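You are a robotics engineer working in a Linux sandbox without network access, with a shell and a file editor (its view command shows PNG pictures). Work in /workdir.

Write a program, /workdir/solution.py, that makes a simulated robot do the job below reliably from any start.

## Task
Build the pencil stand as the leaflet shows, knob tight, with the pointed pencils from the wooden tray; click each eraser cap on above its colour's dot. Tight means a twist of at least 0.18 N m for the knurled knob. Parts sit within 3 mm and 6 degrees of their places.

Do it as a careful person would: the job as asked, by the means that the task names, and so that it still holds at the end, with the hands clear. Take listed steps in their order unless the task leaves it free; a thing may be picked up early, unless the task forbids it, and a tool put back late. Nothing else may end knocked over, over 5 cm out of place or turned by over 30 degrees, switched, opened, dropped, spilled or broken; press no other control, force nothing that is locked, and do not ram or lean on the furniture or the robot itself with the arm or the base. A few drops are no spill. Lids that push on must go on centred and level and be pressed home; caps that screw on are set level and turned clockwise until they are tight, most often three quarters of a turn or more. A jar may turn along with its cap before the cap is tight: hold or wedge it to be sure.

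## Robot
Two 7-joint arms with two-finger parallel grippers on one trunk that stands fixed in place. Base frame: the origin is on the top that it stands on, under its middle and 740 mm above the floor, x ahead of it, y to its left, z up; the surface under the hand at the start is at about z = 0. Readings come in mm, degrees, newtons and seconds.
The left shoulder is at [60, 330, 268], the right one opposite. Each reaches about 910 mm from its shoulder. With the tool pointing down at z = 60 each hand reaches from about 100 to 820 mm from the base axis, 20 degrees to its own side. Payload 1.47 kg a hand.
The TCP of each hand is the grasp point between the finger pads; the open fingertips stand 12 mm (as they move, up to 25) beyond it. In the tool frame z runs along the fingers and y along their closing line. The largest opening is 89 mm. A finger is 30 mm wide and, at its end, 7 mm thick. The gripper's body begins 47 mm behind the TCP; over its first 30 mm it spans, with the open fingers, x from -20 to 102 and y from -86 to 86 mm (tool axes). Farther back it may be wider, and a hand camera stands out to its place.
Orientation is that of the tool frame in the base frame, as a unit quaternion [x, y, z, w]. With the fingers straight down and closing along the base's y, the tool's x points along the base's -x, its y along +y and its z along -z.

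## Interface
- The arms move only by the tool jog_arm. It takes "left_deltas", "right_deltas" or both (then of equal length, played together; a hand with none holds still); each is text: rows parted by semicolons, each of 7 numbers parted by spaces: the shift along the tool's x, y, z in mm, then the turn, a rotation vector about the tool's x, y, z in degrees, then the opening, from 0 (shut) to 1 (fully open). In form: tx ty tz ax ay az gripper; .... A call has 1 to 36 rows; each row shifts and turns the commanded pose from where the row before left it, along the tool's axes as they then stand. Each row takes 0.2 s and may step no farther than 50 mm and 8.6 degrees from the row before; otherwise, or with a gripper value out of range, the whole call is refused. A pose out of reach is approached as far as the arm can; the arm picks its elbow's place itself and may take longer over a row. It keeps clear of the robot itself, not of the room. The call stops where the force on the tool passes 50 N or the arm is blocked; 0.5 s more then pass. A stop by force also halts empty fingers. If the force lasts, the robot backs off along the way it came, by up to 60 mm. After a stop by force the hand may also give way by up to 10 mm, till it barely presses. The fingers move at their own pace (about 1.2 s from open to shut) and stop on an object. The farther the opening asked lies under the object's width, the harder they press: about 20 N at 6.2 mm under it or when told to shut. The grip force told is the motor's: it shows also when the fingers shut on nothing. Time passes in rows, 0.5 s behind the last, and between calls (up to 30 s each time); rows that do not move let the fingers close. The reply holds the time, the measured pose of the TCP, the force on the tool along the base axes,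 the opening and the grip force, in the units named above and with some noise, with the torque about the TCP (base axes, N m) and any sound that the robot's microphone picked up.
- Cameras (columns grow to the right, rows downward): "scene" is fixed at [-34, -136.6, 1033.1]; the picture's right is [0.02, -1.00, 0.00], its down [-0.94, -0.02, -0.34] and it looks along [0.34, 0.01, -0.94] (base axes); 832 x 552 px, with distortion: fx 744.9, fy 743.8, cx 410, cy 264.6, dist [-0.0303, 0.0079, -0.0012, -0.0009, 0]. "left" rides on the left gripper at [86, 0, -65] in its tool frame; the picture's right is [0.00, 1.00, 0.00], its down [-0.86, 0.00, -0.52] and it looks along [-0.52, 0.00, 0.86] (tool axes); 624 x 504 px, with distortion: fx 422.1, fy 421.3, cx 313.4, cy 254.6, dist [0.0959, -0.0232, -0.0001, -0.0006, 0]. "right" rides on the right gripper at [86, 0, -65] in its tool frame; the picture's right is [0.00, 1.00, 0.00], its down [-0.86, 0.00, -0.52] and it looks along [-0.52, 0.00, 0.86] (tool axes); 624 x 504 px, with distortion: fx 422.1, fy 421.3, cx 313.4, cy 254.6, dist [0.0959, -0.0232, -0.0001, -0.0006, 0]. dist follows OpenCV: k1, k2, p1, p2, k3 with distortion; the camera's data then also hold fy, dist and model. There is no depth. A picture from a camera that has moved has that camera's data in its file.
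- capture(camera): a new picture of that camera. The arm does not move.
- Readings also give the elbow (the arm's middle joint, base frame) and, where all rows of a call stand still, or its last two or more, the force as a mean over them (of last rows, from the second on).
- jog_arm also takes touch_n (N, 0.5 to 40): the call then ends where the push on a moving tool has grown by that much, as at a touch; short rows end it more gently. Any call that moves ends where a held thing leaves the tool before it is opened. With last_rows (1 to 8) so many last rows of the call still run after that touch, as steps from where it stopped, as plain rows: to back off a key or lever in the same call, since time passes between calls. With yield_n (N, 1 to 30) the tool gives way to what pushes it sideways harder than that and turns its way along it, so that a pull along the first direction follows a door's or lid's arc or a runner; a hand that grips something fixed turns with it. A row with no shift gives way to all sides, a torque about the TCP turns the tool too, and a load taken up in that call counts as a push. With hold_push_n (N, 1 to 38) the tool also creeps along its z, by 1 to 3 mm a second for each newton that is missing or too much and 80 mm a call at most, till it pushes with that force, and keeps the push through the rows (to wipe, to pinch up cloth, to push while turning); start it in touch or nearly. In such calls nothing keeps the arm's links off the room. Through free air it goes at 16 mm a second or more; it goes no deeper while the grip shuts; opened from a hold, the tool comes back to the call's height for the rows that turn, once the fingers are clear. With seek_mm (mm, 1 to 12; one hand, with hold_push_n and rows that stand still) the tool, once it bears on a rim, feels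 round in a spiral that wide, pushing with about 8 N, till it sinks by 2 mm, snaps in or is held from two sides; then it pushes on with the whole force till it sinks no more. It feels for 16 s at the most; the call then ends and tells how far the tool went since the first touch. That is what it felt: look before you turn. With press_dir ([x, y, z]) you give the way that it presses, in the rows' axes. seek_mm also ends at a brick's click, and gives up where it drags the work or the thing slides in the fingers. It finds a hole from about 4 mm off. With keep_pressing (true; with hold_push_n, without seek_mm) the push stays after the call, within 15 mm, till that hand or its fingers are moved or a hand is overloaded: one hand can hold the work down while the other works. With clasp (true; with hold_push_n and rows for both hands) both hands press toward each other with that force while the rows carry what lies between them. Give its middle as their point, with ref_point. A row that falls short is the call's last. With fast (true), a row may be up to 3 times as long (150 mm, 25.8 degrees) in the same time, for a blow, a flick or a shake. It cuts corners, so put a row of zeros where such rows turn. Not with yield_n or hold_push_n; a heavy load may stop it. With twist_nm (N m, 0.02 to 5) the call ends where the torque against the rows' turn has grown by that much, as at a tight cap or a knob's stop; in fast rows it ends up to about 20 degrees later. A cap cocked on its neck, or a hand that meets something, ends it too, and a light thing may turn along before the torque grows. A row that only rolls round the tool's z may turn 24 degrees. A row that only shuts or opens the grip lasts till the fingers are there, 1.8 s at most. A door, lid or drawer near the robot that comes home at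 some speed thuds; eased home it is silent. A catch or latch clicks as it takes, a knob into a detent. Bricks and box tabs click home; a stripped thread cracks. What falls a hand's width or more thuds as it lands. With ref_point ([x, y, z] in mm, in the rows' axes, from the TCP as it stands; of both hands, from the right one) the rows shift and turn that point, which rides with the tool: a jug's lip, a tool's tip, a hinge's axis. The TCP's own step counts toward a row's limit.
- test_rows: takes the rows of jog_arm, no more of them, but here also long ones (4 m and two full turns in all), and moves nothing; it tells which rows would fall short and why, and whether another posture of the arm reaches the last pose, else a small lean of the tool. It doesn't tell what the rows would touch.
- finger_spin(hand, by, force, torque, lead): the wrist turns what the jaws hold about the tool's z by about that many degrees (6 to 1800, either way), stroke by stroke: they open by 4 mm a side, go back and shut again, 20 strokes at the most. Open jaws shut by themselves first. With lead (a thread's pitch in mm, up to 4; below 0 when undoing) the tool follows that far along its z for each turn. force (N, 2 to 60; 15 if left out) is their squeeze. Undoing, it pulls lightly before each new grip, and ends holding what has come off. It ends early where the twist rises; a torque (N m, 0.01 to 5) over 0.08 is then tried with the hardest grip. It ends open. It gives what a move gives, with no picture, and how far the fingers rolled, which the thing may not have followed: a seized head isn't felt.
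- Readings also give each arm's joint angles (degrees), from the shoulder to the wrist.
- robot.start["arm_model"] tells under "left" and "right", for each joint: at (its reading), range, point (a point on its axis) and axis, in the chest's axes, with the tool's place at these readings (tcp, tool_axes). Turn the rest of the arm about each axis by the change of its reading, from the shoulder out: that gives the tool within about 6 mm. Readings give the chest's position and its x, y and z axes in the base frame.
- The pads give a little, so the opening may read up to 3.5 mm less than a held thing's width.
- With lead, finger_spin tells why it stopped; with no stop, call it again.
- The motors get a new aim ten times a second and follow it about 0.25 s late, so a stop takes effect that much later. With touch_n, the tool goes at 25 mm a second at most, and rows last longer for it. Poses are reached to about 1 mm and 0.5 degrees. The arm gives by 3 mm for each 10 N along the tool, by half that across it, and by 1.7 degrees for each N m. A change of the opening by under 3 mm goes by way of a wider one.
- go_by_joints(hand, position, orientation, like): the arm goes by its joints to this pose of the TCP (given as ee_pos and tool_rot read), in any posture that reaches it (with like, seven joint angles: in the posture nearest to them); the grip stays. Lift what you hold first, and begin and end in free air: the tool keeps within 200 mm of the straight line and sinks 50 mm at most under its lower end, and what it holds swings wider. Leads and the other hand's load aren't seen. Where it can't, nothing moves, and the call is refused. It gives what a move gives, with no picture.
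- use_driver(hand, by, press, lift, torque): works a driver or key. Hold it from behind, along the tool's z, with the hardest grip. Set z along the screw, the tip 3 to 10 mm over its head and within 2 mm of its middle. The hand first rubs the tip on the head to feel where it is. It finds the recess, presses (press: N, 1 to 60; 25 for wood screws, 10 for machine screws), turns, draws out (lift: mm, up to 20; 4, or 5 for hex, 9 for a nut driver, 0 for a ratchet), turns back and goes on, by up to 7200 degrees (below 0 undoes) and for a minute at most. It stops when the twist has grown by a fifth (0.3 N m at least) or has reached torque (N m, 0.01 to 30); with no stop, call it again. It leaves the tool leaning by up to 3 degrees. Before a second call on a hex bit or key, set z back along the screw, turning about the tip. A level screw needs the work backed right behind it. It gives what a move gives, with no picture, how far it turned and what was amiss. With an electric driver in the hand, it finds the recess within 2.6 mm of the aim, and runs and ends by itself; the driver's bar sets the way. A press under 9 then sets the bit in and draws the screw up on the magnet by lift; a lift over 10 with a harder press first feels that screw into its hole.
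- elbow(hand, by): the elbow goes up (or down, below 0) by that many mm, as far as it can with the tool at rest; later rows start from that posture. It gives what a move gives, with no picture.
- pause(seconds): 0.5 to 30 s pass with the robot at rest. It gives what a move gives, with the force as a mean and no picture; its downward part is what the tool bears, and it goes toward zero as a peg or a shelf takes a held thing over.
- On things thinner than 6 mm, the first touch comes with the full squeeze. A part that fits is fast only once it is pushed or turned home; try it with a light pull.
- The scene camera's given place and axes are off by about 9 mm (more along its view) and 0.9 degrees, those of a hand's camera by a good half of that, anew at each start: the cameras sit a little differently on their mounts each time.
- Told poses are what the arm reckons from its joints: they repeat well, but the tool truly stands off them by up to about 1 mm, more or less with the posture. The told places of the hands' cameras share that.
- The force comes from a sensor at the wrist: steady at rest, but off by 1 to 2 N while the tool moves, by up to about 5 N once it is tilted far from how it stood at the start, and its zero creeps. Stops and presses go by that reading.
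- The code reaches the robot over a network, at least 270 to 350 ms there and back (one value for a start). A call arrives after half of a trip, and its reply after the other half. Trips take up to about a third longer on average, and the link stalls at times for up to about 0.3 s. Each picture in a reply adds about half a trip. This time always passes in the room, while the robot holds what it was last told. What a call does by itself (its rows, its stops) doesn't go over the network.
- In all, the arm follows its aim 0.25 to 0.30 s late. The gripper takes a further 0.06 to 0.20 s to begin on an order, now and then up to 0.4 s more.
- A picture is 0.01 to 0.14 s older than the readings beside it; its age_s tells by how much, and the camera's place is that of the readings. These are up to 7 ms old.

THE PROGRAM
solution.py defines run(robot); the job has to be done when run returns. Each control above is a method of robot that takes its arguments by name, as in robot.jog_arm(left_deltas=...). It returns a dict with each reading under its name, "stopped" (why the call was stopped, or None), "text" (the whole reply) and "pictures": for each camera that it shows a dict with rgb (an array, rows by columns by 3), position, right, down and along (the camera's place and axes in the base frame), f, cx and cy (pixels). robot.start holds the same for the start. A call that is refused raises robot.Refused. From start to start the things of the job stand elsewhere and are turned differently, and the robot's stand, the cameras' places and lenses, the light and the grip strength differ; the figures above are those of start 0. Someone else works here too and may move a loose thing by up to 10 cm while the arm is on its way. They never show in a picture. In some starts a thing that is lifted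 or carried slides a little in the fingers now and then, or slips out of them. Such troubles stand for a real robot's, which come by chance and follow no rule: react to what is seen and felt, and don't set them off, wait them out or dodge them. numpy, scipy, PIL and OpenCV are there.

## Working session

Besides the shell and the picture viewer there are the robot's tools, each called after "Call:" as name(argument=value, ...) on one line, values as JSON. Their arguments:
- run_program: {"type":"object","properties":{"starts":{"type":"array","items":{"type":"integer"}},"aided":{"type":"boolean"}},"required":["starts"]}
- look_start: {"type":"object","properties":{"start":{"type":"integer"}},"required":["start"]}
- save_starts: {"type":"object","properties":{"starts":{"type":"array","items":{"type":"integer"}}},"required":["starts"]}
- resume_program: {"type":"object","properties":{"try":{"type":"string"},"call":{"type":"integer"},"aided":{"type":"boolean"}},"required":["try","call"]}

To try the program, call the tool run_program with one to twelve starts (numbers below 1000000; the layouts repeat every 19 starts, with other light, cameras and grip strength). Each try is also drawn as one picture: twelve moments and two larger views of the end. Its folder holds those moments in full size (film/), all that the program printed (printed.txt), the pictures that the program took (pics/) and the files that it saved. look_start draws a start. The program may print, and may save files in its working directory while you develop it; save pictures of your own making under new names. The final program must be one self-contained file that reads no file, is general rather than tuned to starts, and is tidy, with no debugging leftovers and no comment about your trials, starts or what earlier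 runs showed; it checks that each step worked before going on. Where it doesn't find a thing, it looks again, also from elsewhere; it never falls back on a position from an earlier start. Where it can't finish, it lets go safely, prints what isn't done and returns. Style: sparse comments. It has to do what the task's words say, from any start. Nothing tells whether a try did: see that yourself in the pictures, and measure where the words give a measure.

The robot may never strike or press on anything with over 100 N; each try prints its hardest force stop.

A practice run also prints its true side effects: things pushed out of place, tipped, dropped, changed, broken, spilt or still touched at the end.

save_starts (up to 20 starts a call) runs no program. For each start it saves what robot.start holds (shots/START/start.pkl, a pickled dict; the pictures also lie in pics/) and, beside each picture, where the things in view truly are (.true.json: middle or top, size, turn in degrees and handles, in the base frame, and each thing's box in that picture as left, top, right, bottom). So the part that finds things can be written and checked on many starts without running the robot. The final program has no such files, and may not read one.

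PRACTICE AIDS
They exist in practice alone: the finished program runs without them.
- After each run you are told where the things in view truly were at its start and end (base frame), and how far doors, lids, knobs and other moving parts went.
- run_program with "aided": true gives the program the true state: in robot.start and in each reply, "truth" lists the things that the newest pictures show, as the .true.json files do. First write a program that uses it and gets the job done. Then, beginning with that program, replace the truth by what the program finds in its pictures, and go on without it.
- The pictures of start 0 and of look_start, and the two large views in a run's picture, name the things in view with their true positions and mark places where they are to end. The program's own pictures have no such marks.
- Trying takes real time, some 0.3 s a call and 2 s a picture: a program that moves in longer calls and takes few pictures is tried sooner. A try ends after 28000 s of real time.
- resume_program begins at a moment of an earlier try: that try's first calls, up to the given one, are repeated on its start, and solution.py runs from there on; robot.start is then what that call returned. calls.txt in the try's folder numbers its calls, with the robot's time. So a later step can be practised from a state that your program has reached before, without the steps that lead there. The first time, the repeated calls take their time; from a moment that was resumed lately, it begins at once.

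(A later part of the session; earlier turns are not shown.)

```bash
cd /workdir && cat src/g_cell.py
```

```text
# ---------------------------------------------------------------- the work cell

def grid(*ranges):
    return np.array(np.meshgrid(*ranges), float).reshape(len(ranges), -1)


class Cell:
    """Both hands, the room and what the cameras have shown of it."""

    def __init__(self, robot):
        self.robot, self.room = robot, Room()
        self.left, self.right = Hand(robot, "left", self.room), Hand(robot, "right", self.room)
        self.left.other, self.right.other = self.right, self.left
        self.hands = [self.left, self.right]
        self.room.put("mast", (5, 0), 75, 140)
        self.room.put("pole", (-30, 0), 45, 1100)
        for hand in self.hands:
            self.room.put(hand.side, hand.chain.shoulder, 62, 330)
            outward = np.sign(hand.chain.shoulder[1]) * 100
            hand.parking = hand.chain.solve(Pose(at_height(hand.chain.shoulder, 400) + 400 * towards(outward),
                                                 tool_axes(outward)))[0][0]
        self.room.put_box("scene camera", Pose(robot.start["pictures"]["scene"]["position"]), vec(20, 20, 20))
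        self.room.put_box("unseen", Pose((400, 0, 0)), vec(600, 2000, 125))
        self.room.put_box("leaflet", Pose((900, 0, 0)), vec(330, 2000, 270))
        self.spots = grid(np.arange(0, 701, 35), np.arange(-805, 850, 35), 13).T
        self.seen = np.zeros(len(self.spots))
        self.views, self.visited = [], set()
        self.base = self.bearings = self.board = self.tray = None
        self.places, self.stale, self.refuted, self.taken = {}, {}, [], []

    def use(self, hand):
        """Gets the other hand out of the way, unless it holds a part."""
        if not hand.other.holding:
            self.park(hand.other)
        return hand

    def base_for(self, hand):
        return hand.base or self.base

    def park(self, hand):
        if not hand.parked:
            hand.go(hand.chain.pose(hand.parking)[0], hand.parking)
            hand.parked = True

    def covered(self, tools, spots):
        """Which spots each of the tool poses would show."""
        eyes = tools.p + tools.axes @ CAMERA_PLACE
        local = (spots - eyes[:, None]) @ (tools.axes @ CAMERA_AXES)
        across, down = np.abs(local[..., 0] / local[..., 2]), local[..., 1] / local[..., 2]
        shown = (local[..., 2] > 0) & (np.abs(down) < 0.52) & (across < np.where(down < 0.17, 0.65, 0.3))
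        shown &= np.linalg.norm(local, axis=2) < 600
        screens = [(Pose((x, y, 0)), vec(radius + 8, radius + 8, top + 15))
                   for name, (x, y, radius, top) in self.room.cylinders.items() if name in ("left", "right", "mast", "discs")]
        for pose, half in screens + [self.room.boxes["leaflet"]] * (self.base is not None):
            shown &= ~crosses_box(pose.inverse()(eyes)[:, None], pose.inverse()(spots), np.zeros(3), half)
        return shown

    def survey(self, wanted, times=1, most=8, least=1, until=None):
        """Takes pictures from above till the wanted spots have been seen so many times."""
        azimuth, radius, turn, lean = grid(np.arange(-90, 120, 18), (300, 400, 480), (0, -90, 90, -150, 150), (10, 31, 48))
        options = {}
        for hand in self.hands:
            outward = azimuth * np.sign(hand.chain.shoulder[1])
            tools = Pose(at_height(hand.chain.shoulder, 345) + radius[:, None] * towards(outward), tool_axes(outward + turn, lean))
            q, ease, clear = hand.postures(tools, gap=FULL_GAP)
            options[hand] = tools, q, self.covered(tools, self.spots) & ((ease > 5) & (clear > 22))[:, None]
        for _ in range(most):
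            need = wanted * (self.seen < times)
            gains = {hand: (shown @ need.astype(float)) * (1 - np.abs(q - hand.q).max(1) / 900) * (0.6 if hand.parked else 1)
                     for hand, (_, q, shown) in options.items()}
            for hand, k in self.visited:
                gains[hand][k] = 0
            hand = max(self.hands, key=lambda hand: gains[hand].max())
            k = gains[hand].argmax()
            if gains[hand][k] < least:
                break
            tool, q, shown = (value[k] for value in options[hand])
            self.visited.add((hand, k))
            self.use(hand).go(tool, q)
            hand.set_fingers(FULL_GAP)
            self.views.append(hand.look())
            self.seen += shown
            if until and until(self.views[-1]):
                return True
        return False

    def viewpoint(self, hand, target, distance, pitch, heading=None, unlike=(), period=360):
        """A reachable, clear pose from which the hand's camera sees the target, near to the wishes."""
        headings, pitches, distances = grid(np.arange(0, 360, 15), pitch + vec(0, -14, 14), distance * vec(1, 1.3))
        tools = viewpoints(target, distances, headings, pitches)
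        q, ease, clear = hand.postures(tools, load=hand.load())
        cost = np.abs(q - hand.q).max(1) / 6 if heading is None else np.abs(wrap(headings - heading)) / 2
        cost += np.abs(pitches - pitch) + 100 * (distances / distance - 1) - np.minimum(ease, 15) - np.minimum(clear, 25)
        for tool in unlike:
            cost += np.maximum(70 - np.abs(wrap(headings - bearing(tool.axes[:, 1]) - 90, period)), 0)
        cost[~self.covered(tools, target[None])[:, 0]] += 150
        cost[(ease < 0) | (clear < 8)] = np.inf
        k = cost.argmin()
        if not np.isfinite(cost[k]):
            raise Trouble(f"the {hand.side} camera can't be aimed at {np.round(target)}")
        return tools[k], q[k]

    def look_at(self, hand, target, distance, pitch, **wishes):
        self.use(hand).go(*self.viewpoint(hand, target, distance, pitch, **wishes))
        return hand.look()

    def find_stand(self):
        def shows_base(view):
            self.base, self.bearings = find_base(view) or (None, None)
            return self.base

        middle = (np.abs(self.spots[:, 0] - 300) < 160) & (np.abs(self.spots[:, 1]) < 450)
        searches = (middle, 1), (middle, 2), (np.ones(len(middle), bool), 3)
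        if not any(self.survey(wanted, times, until=shows_base) for wanted, times in searches):
            raise Trouble("the base wasn't found")

    def kit_spots(self, beyond=0):
        aside = self.spots[:, 1] - self.base.p[1]
        behind = (self.spots[:, 0] > self.base.p[0] + 290) & (np.abs(aside + 30) < 170)
        tray = (aside < -230) & (np.abs(self.spots[:, 0] - 300) > 190 + beyond)
        return (aside > -440 - beyond) & (aside < 480 + beyond) & ~behind & ~tray

    def furnish(self):
        """Puts the leaflet, the stand and the neighbouring benches into the room."""
        leaflet = find_leaflet(self.views, self.base)
        margin = 50 if not leaflet else 2 if self.left.base or self.right.base else 12
        slope = (leaflet or Pose(self.base.p + vec(230, -30, 0))) * Pose((0, 0, 0), turned(vec(0, -LEAFLET_SLOPE, 0)))
        half = vec(LEAFLET_HEIGHT / 2, LEAFLET_WIDTH / 2, 90)
        self.room.put_box("leaflet", slope * Pose(half * (1, 0, -1)), half + margin)
        for side, near in ((1, 560), (-1, 680)):
            y = self.base.p[1] + side * (near + 400)
            self.room.put_box(f"bench {side}", Pose((450, y, 0)), vec(300, 400, 130))
            self.room.put_box(f"easel {side}", Pose((760, y + side * 60, 0)), vec(220, 400, 270))
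        self.room.put("base", self.base.p, 77, BASE_TOP)
        self.room.put("post", self.base.p, 12, STUD_TOP)
        self.room.put_box("unseen", Pose((400, 0, 0)), vec(600, 2000, 42))

    def calibrate(self, hand):
        """Finds how the hand's camera sits on its mount, from the base's dots seen from all round."""
        outward, views, dots = bearing(self.base.p - hand.chain.shoulder), [], []
        for turn, pitch, distance in ((-140, 31, 235), (-70, 3, 250), (0, 50, 240), (70, 24, 300), (140, 38, 235)):
            with suppress(Trouble):
                views.append(self.look_at(hand, self.base.p + 15 * UP, distance, pitch, heading=outward + turn))
        for view in views:
            for colour, angle in self.bearings.items():
                place = self.base(DOT_CIRCLE * towards(angle) + BASE_TOP * UP)
                dots += [(view, angle, view.project(p)) for p in view.blobs(view.mask(colour), BASE_TOP, 110, 300)
                         if np.linalg.norm(p - place) < 35]
        self.views += views
        if len(dots) < 12:
            return

        def placed(x):
            hand.mount = x[:7].copy()
            return self.base.nudged(vec(x[7], x[8], -self.base.p[2], 0, 0, x[9]))

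        def residuals(x):
            base = placed(x)
            misses = [view.project(base(DOT_CIRCLE * towards(angle) + BASE_TOP * UP)) - pixel for view, angle, pixel in dots]
            return np.r_[np.concatenate(misses), x[:7] / MOUNT_SPREAD]

        rough = placed(least_squares(residuals, np.zeros(10), loss="soft_l1").x)
        base, support = fit(views, DOTS, rough, (10, 10, 0, 0, 0, 3), mount=True)
        note("calibrated", hand.side, hand.mount, base.p, base.yaw, support)
        if support > 0.4:
            self.base = hand.base = base
        for view in self.views:
            view.layers.clear()

    def explore(self):
        self.find_stand()
        for least in (12, 8):
            self.survey(self.kit_spots(), most=4, least=least)
            self.furnish()
        for hand in sorted(self.hands, key=lambda hand: hand.parked):
            self.calibrate(hand)
        self.furnish()
        self.board = find_board(self.views)
        if self.board:
            self.room.put_box("board", self.board.raised(5), BOARD_HALF)
            for k in range(6):
                self.room.put(f"peg {k}", self.board(vec(36.3 * (k - 2.5), 0, 0)), 2.8, 18)
        self.spot_tray(self.views)
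        for kind in PARTS:
            self.spot(kind, 0.45)

    def spot_tray(self, views):
        """Finds the tray by the row of pencils in it."""
        for view in sorted(views, key=lambda view: -view.mask("yellow").sum())[:4]:
            pencils = [pose for pose, *_ in find_pencils(view)]
            if len(pencils) >= 3:
                way = np.median([pose.axes[:, 2] for pose in pencils], 0)
                row = Pose.upright(at_height(np.mean([PENCIL.middle(pose) for pose in pencils], 0), 0), bearing(way))
                near = [view for view in views if view.shows(row.p)]
                tries = [row * Pose((0, y, 0)) for y in np.arange(-80, 81, 16)]
                score, pose = search(near, TRAY, tries, 8)[0]
                note("tray", len(pencils), score, pose.p, pose.yaw)
                if score > 0.3:
                    self.tray = fit(near, TRAY, pose, (3, 3, 0, 0, 0, 2))[0]
                    self.room.put_box("tray", self.tray.raised(TRAY_TOP / 2), TRAY_HALF)
                    self.room.put_box("pencils", self.tray.raised(TRAY_TOP), vec(97, 117, 4))
                    return True
        return False

    def levels(self, p):
        """The heights on which a small part near p may rest."""
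        levels = [0.0]
        if self.board and (np.abs(self.board.inverse()(p)) < BOARD_HALF + 10)[:2].all():
            levels.append(10.0)
        if np.linalg.norm((p - self.base.p)[:2]) < 85:
            levels.append(BASE_TOP)
        return levels

    def put(self, kind, pose):
        self.places[kind] = pose
        if kind.radius > 50:
            self.room.put(kind.name, pose.p, kind.radius, pose.p[2] + 14)
            self.room.put(kind.name + " hub", pose.p, 17, pose.p[2] + kind.height)
        elif kind is SIGN or pose.tilt > 20:
            self.room.put_box(kind.name, pose * Pose(UP * kind.height / 2), np.ptp(kind.shape.vertices, axis=0) / 2)
        else:
            self.room.put(kind.name, pose.p, kind.radius, pose.p[2] + kind.height)

    def remove(self, kind):
        self.places.pop(kind, None)
        self.room.drop(kind.name)
        self.room.drop(kind.name + " hub")

    def recognise(self, views, kind, p, radius, fallen):
        """As match, but none where the other brass part fits better."""
        score, pose = match(views, kind, p, radius, self.levels(p) if kind.radius < 50 else [0.0], fallen)
        rival = {SPACER: KNOB, KNOB: SPACER}.get(kind)
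        if rival and score > 0.3 and max(match(views, rival, p, radius, self.levels(p), way)[0] for way in {False, fallen}) > score:
            return 0.0, None
        return score, pose

    def spot(self, kind, least, newest=None):
        """Looks for the part in the pictures that still hold for it."""
        views, spots = self.views[self.stale.get(kind, 0):], []
        if kind is PENCIL:
            return self.spot_pencil([newest] if newest else views[::-1])
        free = ["unseen", "base", "discs", "board", "bench 1", "bench -1", *[f"peg {k}" for k in range(6)]]
        free += [part.name + end for part in PARTS for end in ("", " hub")]
        for p in [p for view in ([newest] if newest else views) for p in patches(view, kind)]:
            wrong = sum(part is kind and np.linalg.norm((p - place)[:2]) < 20 for part, place in self.refuted)
            if (wrong < 2 and all(np.linalg.norm(p - known) > 9 for known in spots) and -40 < p[0] < 760
                    and abs(p[1] - self.base.p[1]) < 620 and self.room.distance(np.r_[p, 0][None], free) > -4):
                spots.append(p)
        best = 0.0, None
        for fallen in (False, True):
            for p in spots if best[0] < 0.65 else ():
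                near = best_views(views, kind, p)
                score, pose = self.recognise(near, kind, p, 10, fallen)
                score *= (0.9 if len(near) < 2 else 1) * (0.7 if p[1] - self.base.p[1] > 470 else 1)
                best = (score, pose) if score > best[0] else best
        note("spot", kind.name, len(spots), best[0], best[1] and (kind.middle(best[1]), best[1].tilt))
        if best[0] > least:
            self.put(kind, best[1])
        return best[0] > least

    def pointed_pencils(self, view):
        """Those that lie in the tray or on the table."""
        def over_tray(pose):
            return bool(self.tray) and (np.abs(self.tray.inverse()(PENCIL.middle(pose))) < TRAY_HALF)[:2].all()

        return [pose for z in (TRAY_TOP, PENCIL.radius) for pose, pointed, *_ in find_pencils(view, z)
                if pointed and over_tray(pose) == (z == TRAY_TOP)]

    def spot_pencil(self, views):
        for view in views:
            for pose in self.pointed_pencils(view) if view.mask("yellow").sum() > 600 else ():
                if all(np.linalg.norm(PENCIL.middle(pose) - p) > 12 or self.views.index(view) >= when for p, when in self.taken):
                    self.put(PENCIL, pose)
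                    return True
        return False

    def lose(self, kind, p):
        """Forgets where the part was, and all pictures of it so far."""
        self.remove(kind)
        self.stale[kind] = len(self.views)
        self.refuted.append((kind, p))
        self.seen[:] = 0
        self.visited.clear()

    def locate(self, kind):
        """The part's pose; if that isn't known it is looked for, first near its last place."""
        if kind not in self.places:
            self.spot(kind, 0.45)
        last = [p for part, p in self.refuted if part is kind][-1:]
        nearby = [(np.linalg.norm((self.spots - p)[:, :2], axis=1) < 170, 1, 0.55) for p in last]
        for wanted, times, least in [*nearby, (self.kit_spots(), 1, 0.55), (self.kit_spots(120), 2, 0.42)]:
            if kind not in self.places:
                self.survey(wanted, times, until=lambda view: self.spot(kind, least, view)) or self.spot(kind, least - 0.1)
        if kind not in self.places:
            raise Trouble(f"the {kind.name} wasn't found")
        return self.places[kind]
```

```bash
cd /workdir && cat src/h_grip.py
```

```text
# ---------------------------------------------------------------- taking parts

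HOVER = 58.0


def grasps(kind, pose, floor):
    """Tool poses for gripping the part, how wide it is there, and a cost for each pose."""
    low, high = kind.band
    point = pose(UP * (low + high) / 2)
    if pose.tilt < 20:
        width, depth = kind.width, (high - low) / 2
        turn, lean, aside, shy = grid(np.arange(0, 360, 180 if kind is SIGN else 15), kind.leans, (0, -7, 7), (0, 0.45))
        heading, cost = pose.yaw + turn, np.abs(lean - kind.leans[0]) / 2
        if kind in CAPS:
            cost += np.abs(wrap(turn - 90, 180)) / 15
    else:
        width, depth = 2 * kind.radius, min(point[2] - floor - 1.5, 7)
        turn, lean, aside, shy = grid((0, 180), (-35, -25, -12, 0, 12, 25, 35, 45, 55), (0, -4, 4), (0,))
        heading, cost = bearing(pose.axes[:, 2]) + turn, 0 * lean
    sin, cos, depth = np.abs(np.sin(np.radians(lean))), np.cos(np.radians(lean)), depth * (1 - shy)
    inward = np.clip(0.45 * depth / (sin + 1e-6), 4.5, 15) + aside
    beyond = (depth - inward * sin) / cos
    local = np.c_[(inward - 15) * np.where(lean < 0, -1, 1), 0 * lean, fingertip(width) - beyond]
    tools = Pose(point, tool_axes(heading, lean)) * Pose(-local)
    good = (inward > 4) & (beyond > 0.5)
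    return tools[good], width, (cost + np.abs(aside) + 25 * shy)[good]


class Seat:
    """A place on the stand, with the turns that a part may have there; it enters from that far above.

    If square, the tool's axis must be the part's.
    """

    def __init__(self, cell, place, spins, entry, skip=(), costs=0.0, square=False):
        self.cell, self.place, self.spins, self.square = cell, place, np.array(spins, float), square
        self.costs, self.rise = costs + 0 * self.spins, entry + 26
        self.skip, self.floor = ["unseen", "base", "discs", *skip], None

    def poses(self, hand):
        return self.cell.base_for(hand) * Pose.upright(np.tile(self.place, (len(self.spins), 1)), self.spins), self.costs


class Clearing:
    """Free places on the table where a part may rest with these axes, turned any way."""

    square, rise, skip, floor = False, HOVER, ["unseen"], 0.0

    def __init__(self, cell, kind, axes):
        rest = kind.rest(axes)
        x, y, yaw = grid(np.arange(170, 500, 25), cell.base.p[1] + np.arange(-200, 330, 25), np.arange(0, 360, 30))
        poses = Pose.upright(np.c_[x, y, 0 * x], yaw) * rest
        points = poses.p[:, None] + poses.axes[:, None, :, 2] * np.linspace(0, kind.height, 9)[:, None]
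        skip = ["unseen", kind.name, kind.name + " hub"]
        free = cell.room.distance(points @ np.diag((1, 1, 0, 0))[:3], skip, floor=0) - kind.radius
        costs = np.maximum(70 - free, 0) / 2 + np.hypot(x - 330, y) / 25
        best = [k for k in np.argsort(costs)[:96] if free[k] > 3]
        self.goals, self.costs = poses[best], costs[best]

    def poses(self, hand):
        inward = unit(at_height(hand.chain.shoulder, 0) - self.goals.p)
        return self.goals, self.costs - 8 * (self.goals.axes[:, :, 2] * inward).sum(1)


class Plan:
    """How a hand takes a part, and the seat and the pose in which it is to end."""

    def __init__(self, cost, hand, tool, width, opening, seat, goal):
        self.cost, self.hand, self.tool, self.width, self.opening = cost, hand, tool, width, opening
        self.seat, self.goal = seat, goal


class Picker(Cell):
    """Finds, takes and puts down parts."""

    def rate(self, hand, tools, rise, **options):
        """A cost for the hand's standing at each pose and that far above it; infinite where it can't."""
        _, first, same = np.unique(np.round(np.c_[tools.p, 50 * tools.axes.reshape(-1, 9)]), axis=0,
                                   return_index=True, return_inverse=True)
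        q, ease, clear = hand.postures(tools[first], **options)
        good = (ease > 0) & (clear > 0)
        if good.any():
            above, reached = hand.chain.solve(tools[first][good].raised(rise), q[good])
            ease[good] = np.where(reached, np.minimum(ease[good], hand.chain.ease(above)), -99)
        cost = np.maximum(20 - ease, 0) / 2 + 2 * np.maximum(6 - clear, 0) ** 1.5 + np.maximum(15 - clear, 0) / 3
        return np.where((ease > 0) & (clear > 0), cost + np.abs(q[:, 6]) / 60 + np.abs(q[:, 4]) / 15, np.inf)[same.ravel()]

    def choose(self, kind, pose, seat, hands):
        floor = max(z for z in self.levels(pose.p) if z < kind.middle(pose)[2])
        tools, width, costs = grasps(kind, pose, floor)
        if seat.square:
            grips = pose.inverse() * tools
            costs[(grips.tilt < 179) | (np.hypot(*grips.p[:, :2].T) > 0.5)] = np.inf
        best = None
        for hand in hands:
            options = dict(skip=[kind.name, kind.name + " hub", "unseen", "pencils"], floor=floor)
            rates = [self.rate(hand, tools, HOVER, gap=width + spare, **options) + extra for spare, extra in ((15, 0), (7, 6))]
            picks = costs + np.min(rates, 0)
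            order = [k for k in np.argsort(picks)[:60] if np.isfinite(picks[k])]
            goals, extra = seat.poses(hand)
            if not order or not len(extra):
                continue
            i, j = grid(order, range(len(extra))).astype(int)
            ends = goals[j] * (pose.inverse() * tools[i])
            options = dict(skip=[*seat.skip, kind.name, kind.name + " hub"], floor=seat.floor)
            total = picks[i] + extra[j] + self.rate(hand, ends, seat.rise, gap=width + 8, **options) + 4 * hand.parked
            k = total.argmin()
            if total[k] < (best.cost if best else np.inf):
                opening = width + (15 if rates[0][i[k]] <= rates[1][i[k]] else 7)
                best = Plan(total[k], hand, tools[i[k]], width, opening, seat, goals[j[k]])
        return best

    def plan(self, kind, pose, seat, hands):
        """A way to the seat, else to a place from which the part may be taken better."""
        plan = self.choose(kind, pose, seat, hands) or self.choose(kind, pose, seat, self.hands)
        for axes in [np.eye(3)] * (kind is not PENCIL) + [pose.axes]:
            plan = plan or self.choose(kind, pose, Clearing(self, kind, axes), self.hands)
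        note("plan", plan and (plan.hand.side, type(plan.seat).__name__, round(plan.cost, 1)))
        return plan

    def sight(self, view, kind, near):
        """The part's pose if the picture shows it near the expected one."""
        middle = kind.middle(near)
        if kind is PENCIL:
            return next((pose for pose in self.pointed_pencils(view) if np.linalg.norm(kind.middle(pose) - middle) < 14), None)
        found = self.recognise([view], kind, middle, 14, False)
        if found[0] < 0.7 or near.tilt > 20:
            found = max(found, self.recognise([view], kind, middle, 14, True), key=lambda entry: entry[0])
        note("sight", kind.name, found[0], found[1] and (found[1].p, found[1].tilt))
        return found[1] if found[0] > 0.42 else None

    def refine(self, views, kind, pose):
        spin = 8 if kind.period or pose.tilt > 20 else 0
        pose, support = fit(views, kind.shape, pose, (3, 3, 0.4 * len(views) ** 2, 0, 0, spin), reaches=(6, 3, 2))
        note("refined", kind.name, kind.middle(pose), pose.yaw, pose.tilt, support); truth("", kind, pose)
        return pose if support > 0.3 else None

    def inspect(self, kind, pose, plan):
        """Looks at the part closely, from another side than that of the planned grip."""
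        middle = kind.middle(pose)
        hand = plan.hand if plan else min(self.hands, key=lambda hand: np.linalg.norm(hand.chain.shoulder - middle))
        distance, pitch, period = (260, 14, 180) if kind is PENCIL else (170 + 1.5 * kind.radius, 42, 360)
        self.use(hand).set_fingers(FULL_GAP)
        self.views.append(self.look_at(hand, middle, distance, pitch, unlike=[plan.tool] if plan else [], period=period))
        seen = self.sight(self.views[-1], kind, pose)
        return seen and (self.refine(self.views[-1:], kind, seen) or seen)

    def approach(self, kind, seat):
        """Brings a hand over the part, looking at it from two sides; gives the plan and the part's pose."""
        for _ in range(6):
            pose = self.locate(kind)
            seen = self.inspect(kind, pose, self.choose(kind, pose, seat, self.hands))
            if seen:
                self.put(kind, seen)
                plan = self.plan(kind, seen, seat, [self.views[-1].hand])
                if not plan:
                    raise Trouble(f"no hand can take the {kind.name}")
                self.use(plan.hand).set_fingers(plan.opening)
                plan.hand.go(plan.tool.raised(HOVER))
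                self.views.append(plan.hand.look())
                exact = self.refine(self.views[-2:], kind, seen)
                if exact and np.linalg.norm(exact.p - seen.p) < 5:
                    self.put(kind, exact)
                    plan.tool = exact * seen.inverse() * plan.tool
                    return plan, exact
            self.lose(kind, kind.middle(pose))
            self.stale[kind] -= 1
        raise Trouble(f"the {kind.name} wasn't found again")

    def grip(self, plan, kind, pose):
        """Goes down from above the part and closes on it; tells whether the hand holds it."""
        hand = plan.hand
        clear = max(kind.height if pose.tilt < 20 else 0, 12) + 4
        if hand.slide(plan.tool.raised(clear)) and hand.slide(plan.tool, step=3, touch_n=5):
            hand.set_fingers(0)
            note("gripped", hand.gap, plan.width, hand.now.p - plan.tool.p)
            if -min(4, plan.width / 2) < hand.gap - plan.width < 2:
                hand.holding, hand.grip_gap, hand.lay = kind, hand.gap, pose.axes
                hand.held = Pose((hand.now.inverse() * pose).p * (1, 0, 1), (plan.tool.inverse() * pose).axes)
                self.remove(kind)
                if kind is PENCIL:
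                    self.taken.append((kind.middle(pose), len(self.views)))
                return True
            hand.set_fingers(plan.opening)
        hand.slide(plan.tool.raised(HOVER))
        return False

    def steady(self, view):
        """Whether the picture shows the held part where it was in the fingers."""
        hand, kind = view.hand, view.hand.holding
        part, vertices = hand.part(), kind.shape.vertices
        pose, support = fit([view], kind.shape, part, (3, 1, 3, 1, 4, 1 if kind.period else 0),
                            reaches=(10, 5, 2.5, 2), frame=hand.now.axes)
        shifts = np.linalg.norm(view.project(pose(vertices)) - view.project(part(vertices)), axis=1)
        shift = np.mean(shifts / [view.scale(p) for p in part(vertices)])
        held = hand.now.inverse() * pose
        note("in hand", held.p - hand.held.p, rotvec_of(held.axes @ hand.held.axes.T), "shift", shift, "support", support, hand.gap)
        truth("held", kind, hand.part(), hand)
        return shift < 2 and support > 0.35

    def take(self, kind, seat):
        """Takes the part in a grip that suits the seat, and gives the plan for that."""
        for _ in range(7):
            plan, pose = self.approach(kind, seat)
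            if self.grip(plan, kind, pose):
                plan.hand.slide(plan.tool.raised(HOVER))
                if self.steady(plan.hand.look()) and plan.seat is seat:
                    return plan
                self.put_down(plan.hand, None if plan.seat is seat else plan.goal)
        raise Trouble(f"the {kind.name} couldn't be gripped")

    def put_down(self, hand, goal=None):
        """Sets the held part on the table, at a free place unless one is given."""
        kind = hand.holding
        if goal is None:
            clearing = Clearing(self, kind, hand.lay)
            goals, costs = clearing.poses(hand)
            if len(costs):
                costs += self.rate(hand, goals * hand.held.inverse(), HOVER, gap=hand.gap + 8, skip=clearing.skip, floor=-2)
            if not np.isfinite(costs).any():
                raise Trouble(f"there is no room to put the {kind.name} down")
            goal = goals[costs.argmin()]
        tool = goal * hand.held.inverse()
        note("PUT DOWN", kind.middle(goal), goal.tilt)
        hand.go(tool.raised(HOVER))
        hand.slide(tool.raised(-3), step=3, touch_n=3)
        self.release(hand, HOVER)
        self.stale[kind] = len(self.views)
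        self.put(kind, goal)

    def release(self, hand, rise):
        hand.holding = None
        hand.set_fingers(hand.gap + 8)
        hand.slide(hand.aim.raised(rise))
```

```bash
cd /workdir && cat src/j_job.py dev/full.py dev/rec.py
```

```text
# ---------------------------------------------------------------- the job

PECKS = np.vstack([np.zeros(3), ring(1.3, 0, count=6)[[0, 3, 1, 4, 2, 5]], ring(2.4, 0, count=9, first=20)])
GUIDE_TOP, PENCIL_FOOT, CAP_DEPTH = 80.0, 17.5, 11.6
TIGHT = 0.27


class Builder(Picker):
    """The leaflet's steps."""

    def __init__(self, robot):
        super().__init__(robot)
        self.holes = {}

    def mount(self, kind, seat, insert):
        """Takes the part to its seat and inserts it, till a picture shows it there."""
        for _ in range(6):
            plan = None
            try:
                plan = self.take(kind, seat)
                hand = plan.hand
                for _ in range(2):
                    hand.go((plan.goal * hand.held.inverse()).raised(seat.rise))
                    view, hand.snapped = hand.look(), False
                    if not self.steady(view) or insert(plan, view):
                        break
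                    hand.slide((plan.goal * hand.held.inverse()).raised(seat.rise))
                if hand.holding:
                    self.put_down(hand)
                    continue
            except Dropped:
                hand = next(hand for hand in self.hands if hand.holding)
                hand.holding = None
                note("DROPPED", hand.now.p, hand.part().p)
                hand.set_fingers(hand.grip_gap + 8)
                hand.slide(hand.aim.raised(30))
            last = kind.middle(hand.part())
            if plan and np.linalg.norm((last - plan.goal.p)[:2]) < 30 and self.confirm(hand, kind, plan.goal):
                return
            self.lose(kind, last)
        raise Trouble(f"the {kind.name} doesn't go on")

    def lower(self, hand, goal, entry, home, force, stuck=None):
        """Lowers the held part till it snaps in or touches less than home above its goal; off a rim it tries beside."""
        tool = goal * hand.held.inverse()
        hand.slide(tool.raised(entry + 4))
        tool.p += at_height(goal.p - hand.part().p, 0)
        height = entry + 1
        for offset in PECKS:
            aside = Pose(tool.p + offset, tool.axes)
            hand.slide(aside.raised(height + 3))
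            untouched = hand.slide(aside.raised(-5), step=3 if height > 20 else 2, touch_n=force)
            height = hand.part().p[2] - goal.p[2]
            note("lowered", offset, hand.part().p - goal.p, untouched, hand.snapped)
            if hand.snapped or height < home:
                return hand.snapped or not untouched
            if stuck and height > stuck:
                return False
            hand.slide(hand.aim.raised(3))
        return False

    def find_top(self, view, foot):
        """The middle of the eraser's top, if the picture shows that of a pencil standing at foot."""
        for score, pose in search([view], ERASER, [Pose(foot + UP * PENCIL.height)], 8):
            pose, support = fit([view], ERASER, pose, (1.5, 1.5, 0, 0, 0, 0), reaches=(3, 2))
            hue, saturation, _ = (np.median(view.at(layer, ERASER.cover(view, pose, 0.7))) for layer in view.hsv())
            note("top", score, support, pose.p - foot, hue, saturation); truth("", PENCIL, Pose((pose.p + foot) / 2 - 95 * UP))
            if score > 0.3 and support > 0.4:
                return pose.p
        return None

    def shows_seated(self, view, kind, goal):
        if kind is PENCIL:
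            return self.find_top(view, goal.p) is not None
        play = 2.5 if kind in CAPS else 0.7
        pose, support = fit([view], kind.shape, goal, (play, play, 2, 0, 0, 3 if kind.period else 0), reaches=(6, 3, 2))
        colour = colouring([view], kind, pose)
        note("check", kind.name, pose.p - goal.p, wrap(pose.yaw - goal.yaw), "support", support, "colour", colour); truth("placed", kind, goal)
        return support > 0.35 and colour > 0.25 and abs(pose.p[2] - goal.p[2]) < 3

    def confirm(self, hand, kind, goal):
        """Whether the part is seen in its place, from where the hand is or else from two other sides."""
        views = [hand.look()]
        while not self.shows_seated(views[-1], kind, goal):
            if len(views) == 3:
                return False
            views.append(self.look_at(hand, goal(UP * kind.height), 190, 45, unlike=[view.tool for view in views]))
        return True

    def stack(self, kind, z):
        def insert(plan, _):
            if not self.lower(plan.hand, plan.goal, STUD_TOP - z, 7, 5):
                return False
            self.release(plan.hand, STUD_TOP + 15 - z)
            return True

        self.mount(kind, Seat(self, z * UP, np.arange(0, 360, kind.period or 15), STUD_TOP - z, ["post"]), insert)
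        if kind.radius > 50:
            self.room.put("discs", self.base.p, 57, z + 14)
        self.room.put("post", self.base.p, 16, STUD_TOP)

    def screw_knob(self):
        def insert(plan, _):
            hand = plan.hand
            if not self.lower(hand, plan.goal, 10, 9.2, 5):
                return False
            hand.holding = None
            for _ in range(5):
                hand.read(self.robot.finger_spin(hand=hand.side, by=1440, force=15, torque=TIGHT, lead=1.25))
                hand.aim, hand.opening = hand.now, hand.gap
                if "twist" in hand.stopped:
                    hand.slide(hand.aim.raised(45))
                    return True
            raise Trouble("the knob doesn't get tight")

        self.mount(KNOB, Seat(self, 114 * UP, np.arange(0, 360, 15), 10, ["post"], square=True), insert)
        self.room.put("post", self.base.p, 16, 130)
        self.room.put("pin", self.base.p, 4, 139)

    def push_sign(self):
        def insert(plan, _):
            if not self.lower(plan.hand, plan.goal, 9, 4, 6):
                return False
            plan.hand.press(8)
            self.release(plan.hand, 50)
            return True

        self.mount(SIGN, Seat(self, 130 * UP, (0, 180), 9, ["post", "pin"]), insert)
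        self.room.put_box("pin", self.base.raised(85), vec(19, 3, 85))

    def measure_guide(self):
        hand, views = self.right, []
        for _ in range(2):
            views.append(self.look_at(hand, self.base.p + GUIDE_TOP * UP, 250, 25, unlike=[view.tool for view in views]))
        pose, support = fit(views, GUIDE.shape, self.base_for(hand).raised(68), (1, 1, 0.7, 0, 0, 3), reaches=(6, 3, 2))
        guide = self.base_for(hand).inverse() * pose
        note("guide", guide.p, guide.yaw, support)
        self.holes = {colour: at_height(guide(HOLE_CIRCLE * towards(angle)), PENCIL_FOOT) for colour, angle in self.bearings.items()}

    def stand_pencil(self, colour):
        def insert(plan, _):
            if not self.lower(plan.hand, plan.goal, GUIDE_TOP - PENCIL_FOOT, 7, 2.5, stuck=55):
                return False
            self.release(plan.hand, 35)
            return True

        self.mount(PENCIL, Seat(self, self.holes[colour], np.arange(0, 360, 15), GUIDE_TOP - PENCIL_FOOT), insert)
        self.room.put(f"{colour} pencil", self.base(self.holes[colour]), 8, PENCIL_FOOT + PENCIL.height + 2)

    def click_cap(self, kind):
        def insert(plan, view):
            hand = plan.hand
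            top = self.find_top(view, self.base_for(hand)(self.holes[kind.tone]))
            if top is not None:
                plan.goal = Pose(top - CAP_DEPTH * UP, plan.goal.axes)
            if not self.lower(hand, plan.goal, CAP_DEPTH, 4, 6):
                return False
            if not hand.snapped:
                hand.press(11)
            self.release(hand, 45)
            return True

        place, spins = self.holes[kind.tone] + UP * (PENCIL.height - CAP_DEPTH), np.arange(0, 360, 15)
        self.mount(kind, Seat(self, place, spins, CAP_DEPTH, [f"{kind.tone} pencil"], 12.0 * (spins % 180 != 0)), insert)
        self.room.put(f"{kind.tone} pencil", self.base(place), 11, place[2] + kind.height + 2)

    def steps(self):
        """Each step's name, with the function and the arguments that do it."""
        yield "finding the kit", self.explore
        for kind, z in ((SOCKET, BASE_TOP), (SPACER, 42.0), (GUIDE, 68.0), (COLLAR, 94.0)):
            yield f"the {kind.name}", self.stack, kind, z
        yield "the knob", self.screw_knob
        yield "the sign", self.push_sign
        yield "measuring the guide disc", self.measure_guide
        for colour in sorted(COLOURS, key=lambda colour: -np.linalg.norm(self.base(self.holes[colour]) - self.right.chain.shoulder)):
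            yield f"the {colour} pencil", self.stand_pencil, colour
        for kind in CAPS:
            yield f"the {kind.name}", self.click_cap, kind

def run(robot):
    robot=Logged(robot); t0=time.time()
    try:
        job=restore(robot,RESUME) if RESUME else Builder(robot)
        for n,(name,step,*args) in enumerate(job.steps()):
            if n<getattr(job,'done',0): continue
            log('STEP',n,name,'real %.0f cpu %.0f'%(time.time()-t0,time.process_time()))
            step(*args); job.done=n+1; checkpoint(job,str(n+1))
            if n+1==STOP: break
        for h in job.hands: job.park(h)
        log('FINISHED real %.0f cpu %.0f'%(time.time()-t0,time.process_time()))
    except Exception:
        traceback.print_exc(file=LOG); print("FAILED", traceback.format_exc().splitlines()[-1])

import pickle, traceback, time, os
COUNT=[0]; TAG=['']; LOG=open('log.txt','w'); CALLS=[0]; LAST={}
np.set_printoptions(precision=2,suppress=True,linewidth=200,legacy='1.25')
def log(*a): print(*a,file=LOG,flush=True)
def _caller():
    return [f.name for f in traceback.extract_stack()[:-2] if f.filename.endswith('solution.py') and f.name not in ('run','_look','call','jog','reach','_run') and f.name[0]!='<']
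def _look(h):
    h.rest()
    r=h.robot.capture(camera=h.side)
    COUNT[0]+=1
    tag=TAG[0] or (_caller() or ['x'])[-1]
    held=getattr(h,'held',None)
    pickle.dump(dict(pic=r['pictures'][h.side],side=h.side,tcp=h.now.p,tool=h.now.axes,gap=h.gap,q=h.q,mount=h.mount,truth=r.get('truth'),call=CALLS[0],new=1,held=held and (held.p,held.axes)),open('v_%03d_%s.pkl'%(COUNT[0],tag),'wb'))
    log('   view',COUNT[0],tag,'call',CALLS[0]); LAST['truth']=r.get('truth')
    v=View(r['pictures'][h.side],h); v.number=COUNT[0]
    return v
Hand.look=_look
class Done(BaseException): pass
class Logged:
    def __init__(s,r,replay=None,upto=10**9):
        s._r=r; s.tape=None; s.upto=upto; s.out=open('rec.pkl','wb')
        s.Refused=r.Refused if r else type('Refused',(Exception,),{})
        if replay: s.tape=open(replay+'/rec.pkl','rb'); s.start=pickle.load(s.tape)
        else: s.start=r.start
        pickle.dump(s.start,s.out)
    def __getattr__(s,name):
        def call(**k):
            side=k.get('hand') or k.get('camera') or ('left' if 'left_deltas' in k else 'right' if 'right_deltas' in k else LAST.get('side','left')); LAST['side']=side
            short={a:(np.round(v,1).tolist() if isinstance(v,list) else v if not a.endswith('deltas') else '%dx[%s]'%(v.count(';')+1,' '.join('%g'%round(float(x),2) for x in v.split(';')[0].split()))) for a,v in k.items() if a not in('hand','orientation')}
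            if s.tape and CALLS[0]<s.upto:
                try: n,r=pickle.load(s.tape)
                except EOFError: raise Done()
                if n!=name: log('REPLAY MISMATCH',CALLS[0],n,name); print('REPLAY MISMATCH',CALLS[0],n,name); raise Done()
            elif s._r is None: raise Done()
            else:
                try: r=getattr(s._r,name)(**k)
                except s.Refused as e: r=str(e)
            pickle.dump((name,r),s.out); s.out.flush()
            if isinstance(r,str): log('REFUSED',name,side,short,r); raise s.Refused(r)
            CALLS[0]+=1
            if name not in ('capture','test_rows') and not (name=='pause' and 'rest' in _caller()):
                extra=(r.get('stopped') or '').replace('the force on the tool changed by as much as was asked','TOUCH').split('; the commanded pose')[0]
                for l in r['text'].split('\n'):
                    if not l.startswith(('time_s','left_','right_','chest','stopped')) and 'joints allow' not in l: extra+=' | '+l
                log(CALLS[0],'%.0fs'%r['time_s'],'/'.join(_caller()[-2:]),side[0],*([short['position'],np.round(short.get('like',[])).astype(int).tolist()] if name=='go_by_joints' else [(name if name!='jog_arm' else '')+str(short).replace("'",'').replace('left_deltas: ','').replace('right_deltas: ','')]),'->',np.round(r[side+'_ee_pos'],1).tolist(),'F',r[side+'_wrist_force'],'Tz',r[side+'_wrist_torque'][2],'gap',r[side+'_finger_gap'],extra)
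            return r
        return call
def note(*a): log('  #',*[round(float(v),2) if isinstance(v,(float,np.floating)) else v for v in a])
class _P(pickle.Pickler):
    def persistent_id(s,o):
        if isinstance(o,Logged): return ('robot',)
        if isinstance(o,Kind): return ('kind',o.name)
        if isinstance(o,type) and globals().get(o.__name__) is o: return ('class',o.__name__)
def checkpoint(job,name):
    job.calls=CALLS[0]; keep=[v.layers for v in job.views]
    for v in job.views: v.layers={}
    with open('cp_%s.pkl'%name,'wb') as f: _P(f).dump(job)
    for v,l in zip(job.views,keep): v.layers=l
    log('CHECKPOINT',name,CALLS[0])
def restore(robot,path):
    class U(pickle.Unpickler):
        def persistent_load(s,i):
            return robot if i[0]=='robot' else globals()[i[1]] if i[0]=='class' else [k for k in PARTS+[PENCIL] if k.name==i[1]][0]
    job=U(open(path,'rb')).load(); CALLS[0]=getattr(job,'calls',280); return job
def truth(tag,kind,pose,hand=None):
    word={'knob':'knob','sign':'sign','pencil':'pointed'}.get(kind.name,'cap' if kind in CAPS else kind.name)
    c=[t for t in LAST.get('truth') or [] if word in t['name']]
    if c:
        m=kind.middle(pose); t=min(c,key=lambda t:np.linalg.norm(t['centre']-m)); d=t['centre']-m
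        log('   TRUE',tag,kind.name,t['centre'],'yaw',t['yaw'],'tilt',t['tilt'],'err',np.round(d,1),*(['tool',np.round(d@hand.now.axes,1),'SLIP' if np.linalg.norm(d)>2 else ''] if hand else []))
```

View /workdir/start0/pics/000_scene.png

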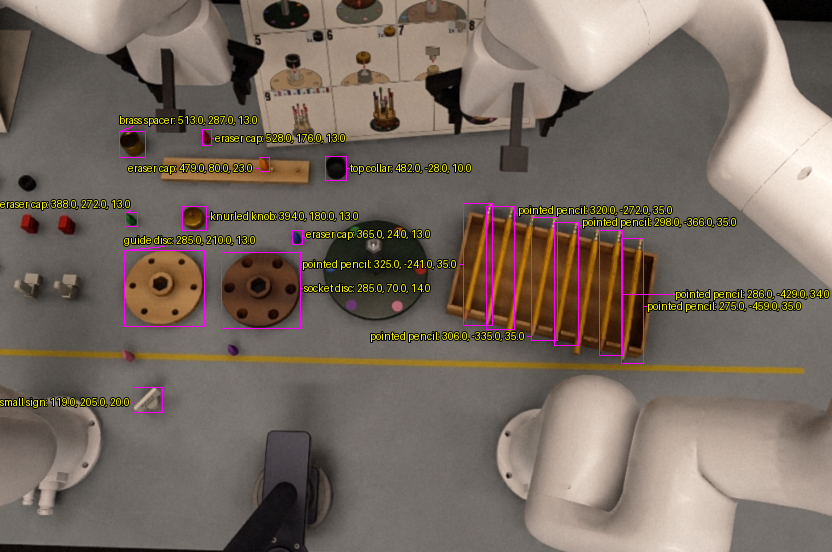

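```bash
cd /workdir && ls runs | tail -25; ls runs/016*1 2>/dev/null | head -5; ls shots | head -50; ls tmp tmp/w | head -150; cat tmp/rp.py tmp/pl.py tmp/x1.py; df -h /workdir | tail -1; du -sh runs
```

```text
008_start1
009_start1
010_start0
011_start0
012_start0
013_start0
014_start0
015_start1
015_start2
015_start3
015_start4
016_start1
016_start10
016_start11
016_start12
016_start13
016_start14
016_start15
016_start5
016_start6
016_start7
016_start8
016_start9
017_start10
018_start10
runs/016_start1:
calls.txt
cp_1.pkl
cp_2.pkl
cp_3.pkl
0
1
10
11
12
13
14
15
16
17
18
2
3
4
5
6
7
8
9
tmp:
a.png
b.png
c.png
cal.py
cal2.py
cal_r.npy
cal_r2.npy
col.py
crop.py
cs.py
cs2.py
e1.py
e2.py
f1.py
f2.py
g1.py
g2.py
g3.py
g4.py
g5.py
gd.py
ih.txt
ihv.py
k2.py
kin.py
l.txt
log.txt
mont.py
opt.py
p1.py
pl.py
poses.pkl
rp.py
show.py
sv.py
t1.py
t2.py
tab.py
w
x1.py

tmp/w:
cp_fail_1.pkl
cp_fail_13.pkl
cp_fail_14.pkl
cp_fail_15.pkl
cp_fail_6.pkl
cp_fail_8.pkl
log.txt
rec.pkl
v_001_x.pkl
v_002_x.pkl
v_003_x.pkl
v_004_x.pkl
v_005_x.pkl
v_006_x.pkl
v_007_x.pkl
v_008_x.pkl
v_009_x.pkl
v_010_x.pkl
v_011_x.pkl
v_012_x.pkl
v_013_x.pkl
v_014_x.pkl
v_015_x.pkl
v_016_x.pkl
v_017_x.pkl
v_018_x.pkl
v_019_x.pkl
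v_020_x.pkl
v_021_x.pkl
v_022_x.pkl
v_023_x.pkl
v_024_x.pkl
v_025_x.pkl
v_026_x.pkl
v_027_x.pkl
v_028_x.pkl
v_029_x.pkl
v_030_x.pkl
v_031_x.pkl
v_032_x.pkl
v_033_x.pkl
v_034_x.pkl
v_035_x.pkl
v_036_x.pkl
v_037_x.pkl
v_038_x.pkl
v_039_x.pkl
v_040_x.pkl
v_041_x.pkl
v_042_x.pkl
v_043_x.pkl
v_044_x.pkl
v_045_x.pkl
v_046_x.pkl
v_047_x.pkl
v_048_x.pkl
v_049_x.pkl
v_050_x.pkl
v_051_x.pkl
v_052_x.pkl
v_053_x.pkl
v_054_x.pkl
v_055_x.pkl
v_056_x.pkl
v_057_x.pkl
v_058_x.pkl
v_059_x.pkl
v_060_x.pkl
v_061_x.pkl
v_062_x.pkl
v_063_x.pkl
v_064_x.pkl
v_065_x.pkl
v_066_x.pkl
v_067_x.pkl
v_068_x.pkl
# replay a run offline with its own solution.py and look at the failing route
import os,sys,pickle
d=os.path.abspath(sys.argv[1]); os.makedirs('/workdir/tmp/w',exist_ok=True); os.chdir('/workdir/tmp/w')
src=open(d+'/solution.py').read(); exec(src[:src.rindex('def run(robot)')])
pickle_dump=pickle.dump
robot=Logged(None,replay=d); job=Builder(robot)
orig=Hand.route
def route(self,goal):
    try: return orig(self,goal)
    except Trouble:
        job.fail=(self,goal); raise
Hand.route=route
try:
    for name,step,*args in job.steps(): step(*args)
except Trouble as e:
    print(name,e)
    if hasattr(job,'fail'):
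        checkpoint(job,'fail_'+d.split('start')[-1]); h,goal=job.fail
        print('from',h.q.round(),h.now.p,'to',goal.round(),h.chain.pose(goal).p,'other',h.other.q.round(),h.other.now.p,'base',job.base and job.base.p)
        path=np.linspace(h.q,goal,9); links,tool=h.chain.bodies(path,h.gap,h.load())
        print('clear',h.clearance(path,h.other.q,load=h.load()))
        R=h.room
        for n in [*R.cylinders,*R.boxes]:
            skip=[m for m in [*R.cylinders,*R.boxes] if m!=n]
            a,b=R.distance(tool,skip,floor=0),R.distance(links[:,2:],skip,floor=0)
            if min(a.min(),b.min())<10 and n!=h.side: print('  ',n,a.round(),b.round())
        other=np.concatenate(h.other.chain.bodies(h.other.q,FULL_GAP),1)
        print('   other',sphere_gap(np.concatenate([tool,links],1),other).round(),'self',sphere_gap(tool,links[:,:5]).round())
except Done: print('done')
import os,sys,time
os.chdir('/workdir/tmp')
exec(open('/workdir/solution.py').read())
def log(*a): print(*a)
job=restore(Logged.__new__(Logged),'/workdir/runs/015_start3/cp_5.pkl')
job.__class__=Builder
for kind,seat in ((KNOB,Seat(job,114*UP,np.arange(0,360,15),10,['post'],square=True)),(SIGN,Seat(job,130*UP,(0,180),9,['post','pin']))):
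    p=kind.middle(job.places[kind])
    for rest in kind.rests(True)[::7]:
        t=time.time(); pose=Pose(at_height(p,0))*rest
        plan=job.plan(kind,pose,seat,job.hands)
        print(kind.name,p,pose.tilt,plan and (plan.goal.p,plan.goal.tilt,round(float(180-plan.tool.tilt))),round(time.time()-t,1))
c=Clearing(job,PENCIL,turned(vec(0,90,0))); print(len(c.costs),c.goals.p[:3],c.costs[:3])
c=Clearing(job,SOCKET,np.eye(3)); print(len(c.costs),c.goals.p[::12],c.costs[::12])
def run(robot):
    robot=Logged(robot)
    try:
        job=restore(robot,'/workdir/runs/016_start10/cp_8.pkl')
        job.steady=lambda v:(truth('held',PENCIL,v.hand.part(),v.hand),True)[1]
        colour=sorted(COLOURS, key=lambda colour: -np.linalg.norm(job.base(job.holes[colour]) - job.right.chain.shoulder))[0]
        seat=Seat(job, job.holes[colour], np.arange(0, 360, 15), GUIDE_TOP - PENCIL_FOOT)
        plan=job.take(PENCIL,seat); h=plan.hand; tool=plan.goal*h.held.inverse()
        h.go(tool.raised(seat.rise)); job.steady(h.look())
        X=unit(at_height(tool.axes[:,2],0)); Y=np.cross(UP,X); log('X',X)
        def trace(poses,**o):
            rows=[]
            for p in poses:
                rows.append([*(h.aim.axes.T@(p-h.aim.p)),0,0,0]); h.aim=Pose(p,h.aim.axes)
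            h.jog(rows,**o)
        def trial(a,b,R,n,per):
            t=Pose(tool.p+a*X+b*Y,tool.axes)
            h.slide(t.raised(67)); h.slide(t.raised(41.3),step=5)
            k=np.arange(n); r=np.r_[R/2,np.linspace(R,0.5,n-2),0]
            trace(t.raised(41.3).p+r[:,None]*towards(k*360/per))
            d0=h.part().p-plan.goal.p
            h.slide(t.raised(34),step=2,touch_n=2.5); d=h.part().p-plan.goal.p
            log('PECK %.1f %.1f R %.0f before %.1f %.1f  at %.1f %.1f  h %.1f'%(a,b,R,d0@X,d0@Y,d@X,d@Y,d[2]),'PASS' if d[2]<37 else '')
            h.slide(t.raised(67))
        for R in (5,8):
            for a,b in ((0,0),(2.5,0),(0,0),(-2.5,0),(0,0),(0,1.5),(0,3),(0,0),(0,-1.5),(0,-3),(2,-1),(-1,1)): trial(a,b,R,36,9)
            job.steady(h.look())
    except Exception:
        traceback.print_exc(file=LOG); print('FAILED')
/dev/vda        252G  6.8G   75G   9% /
5.2G	runs
```

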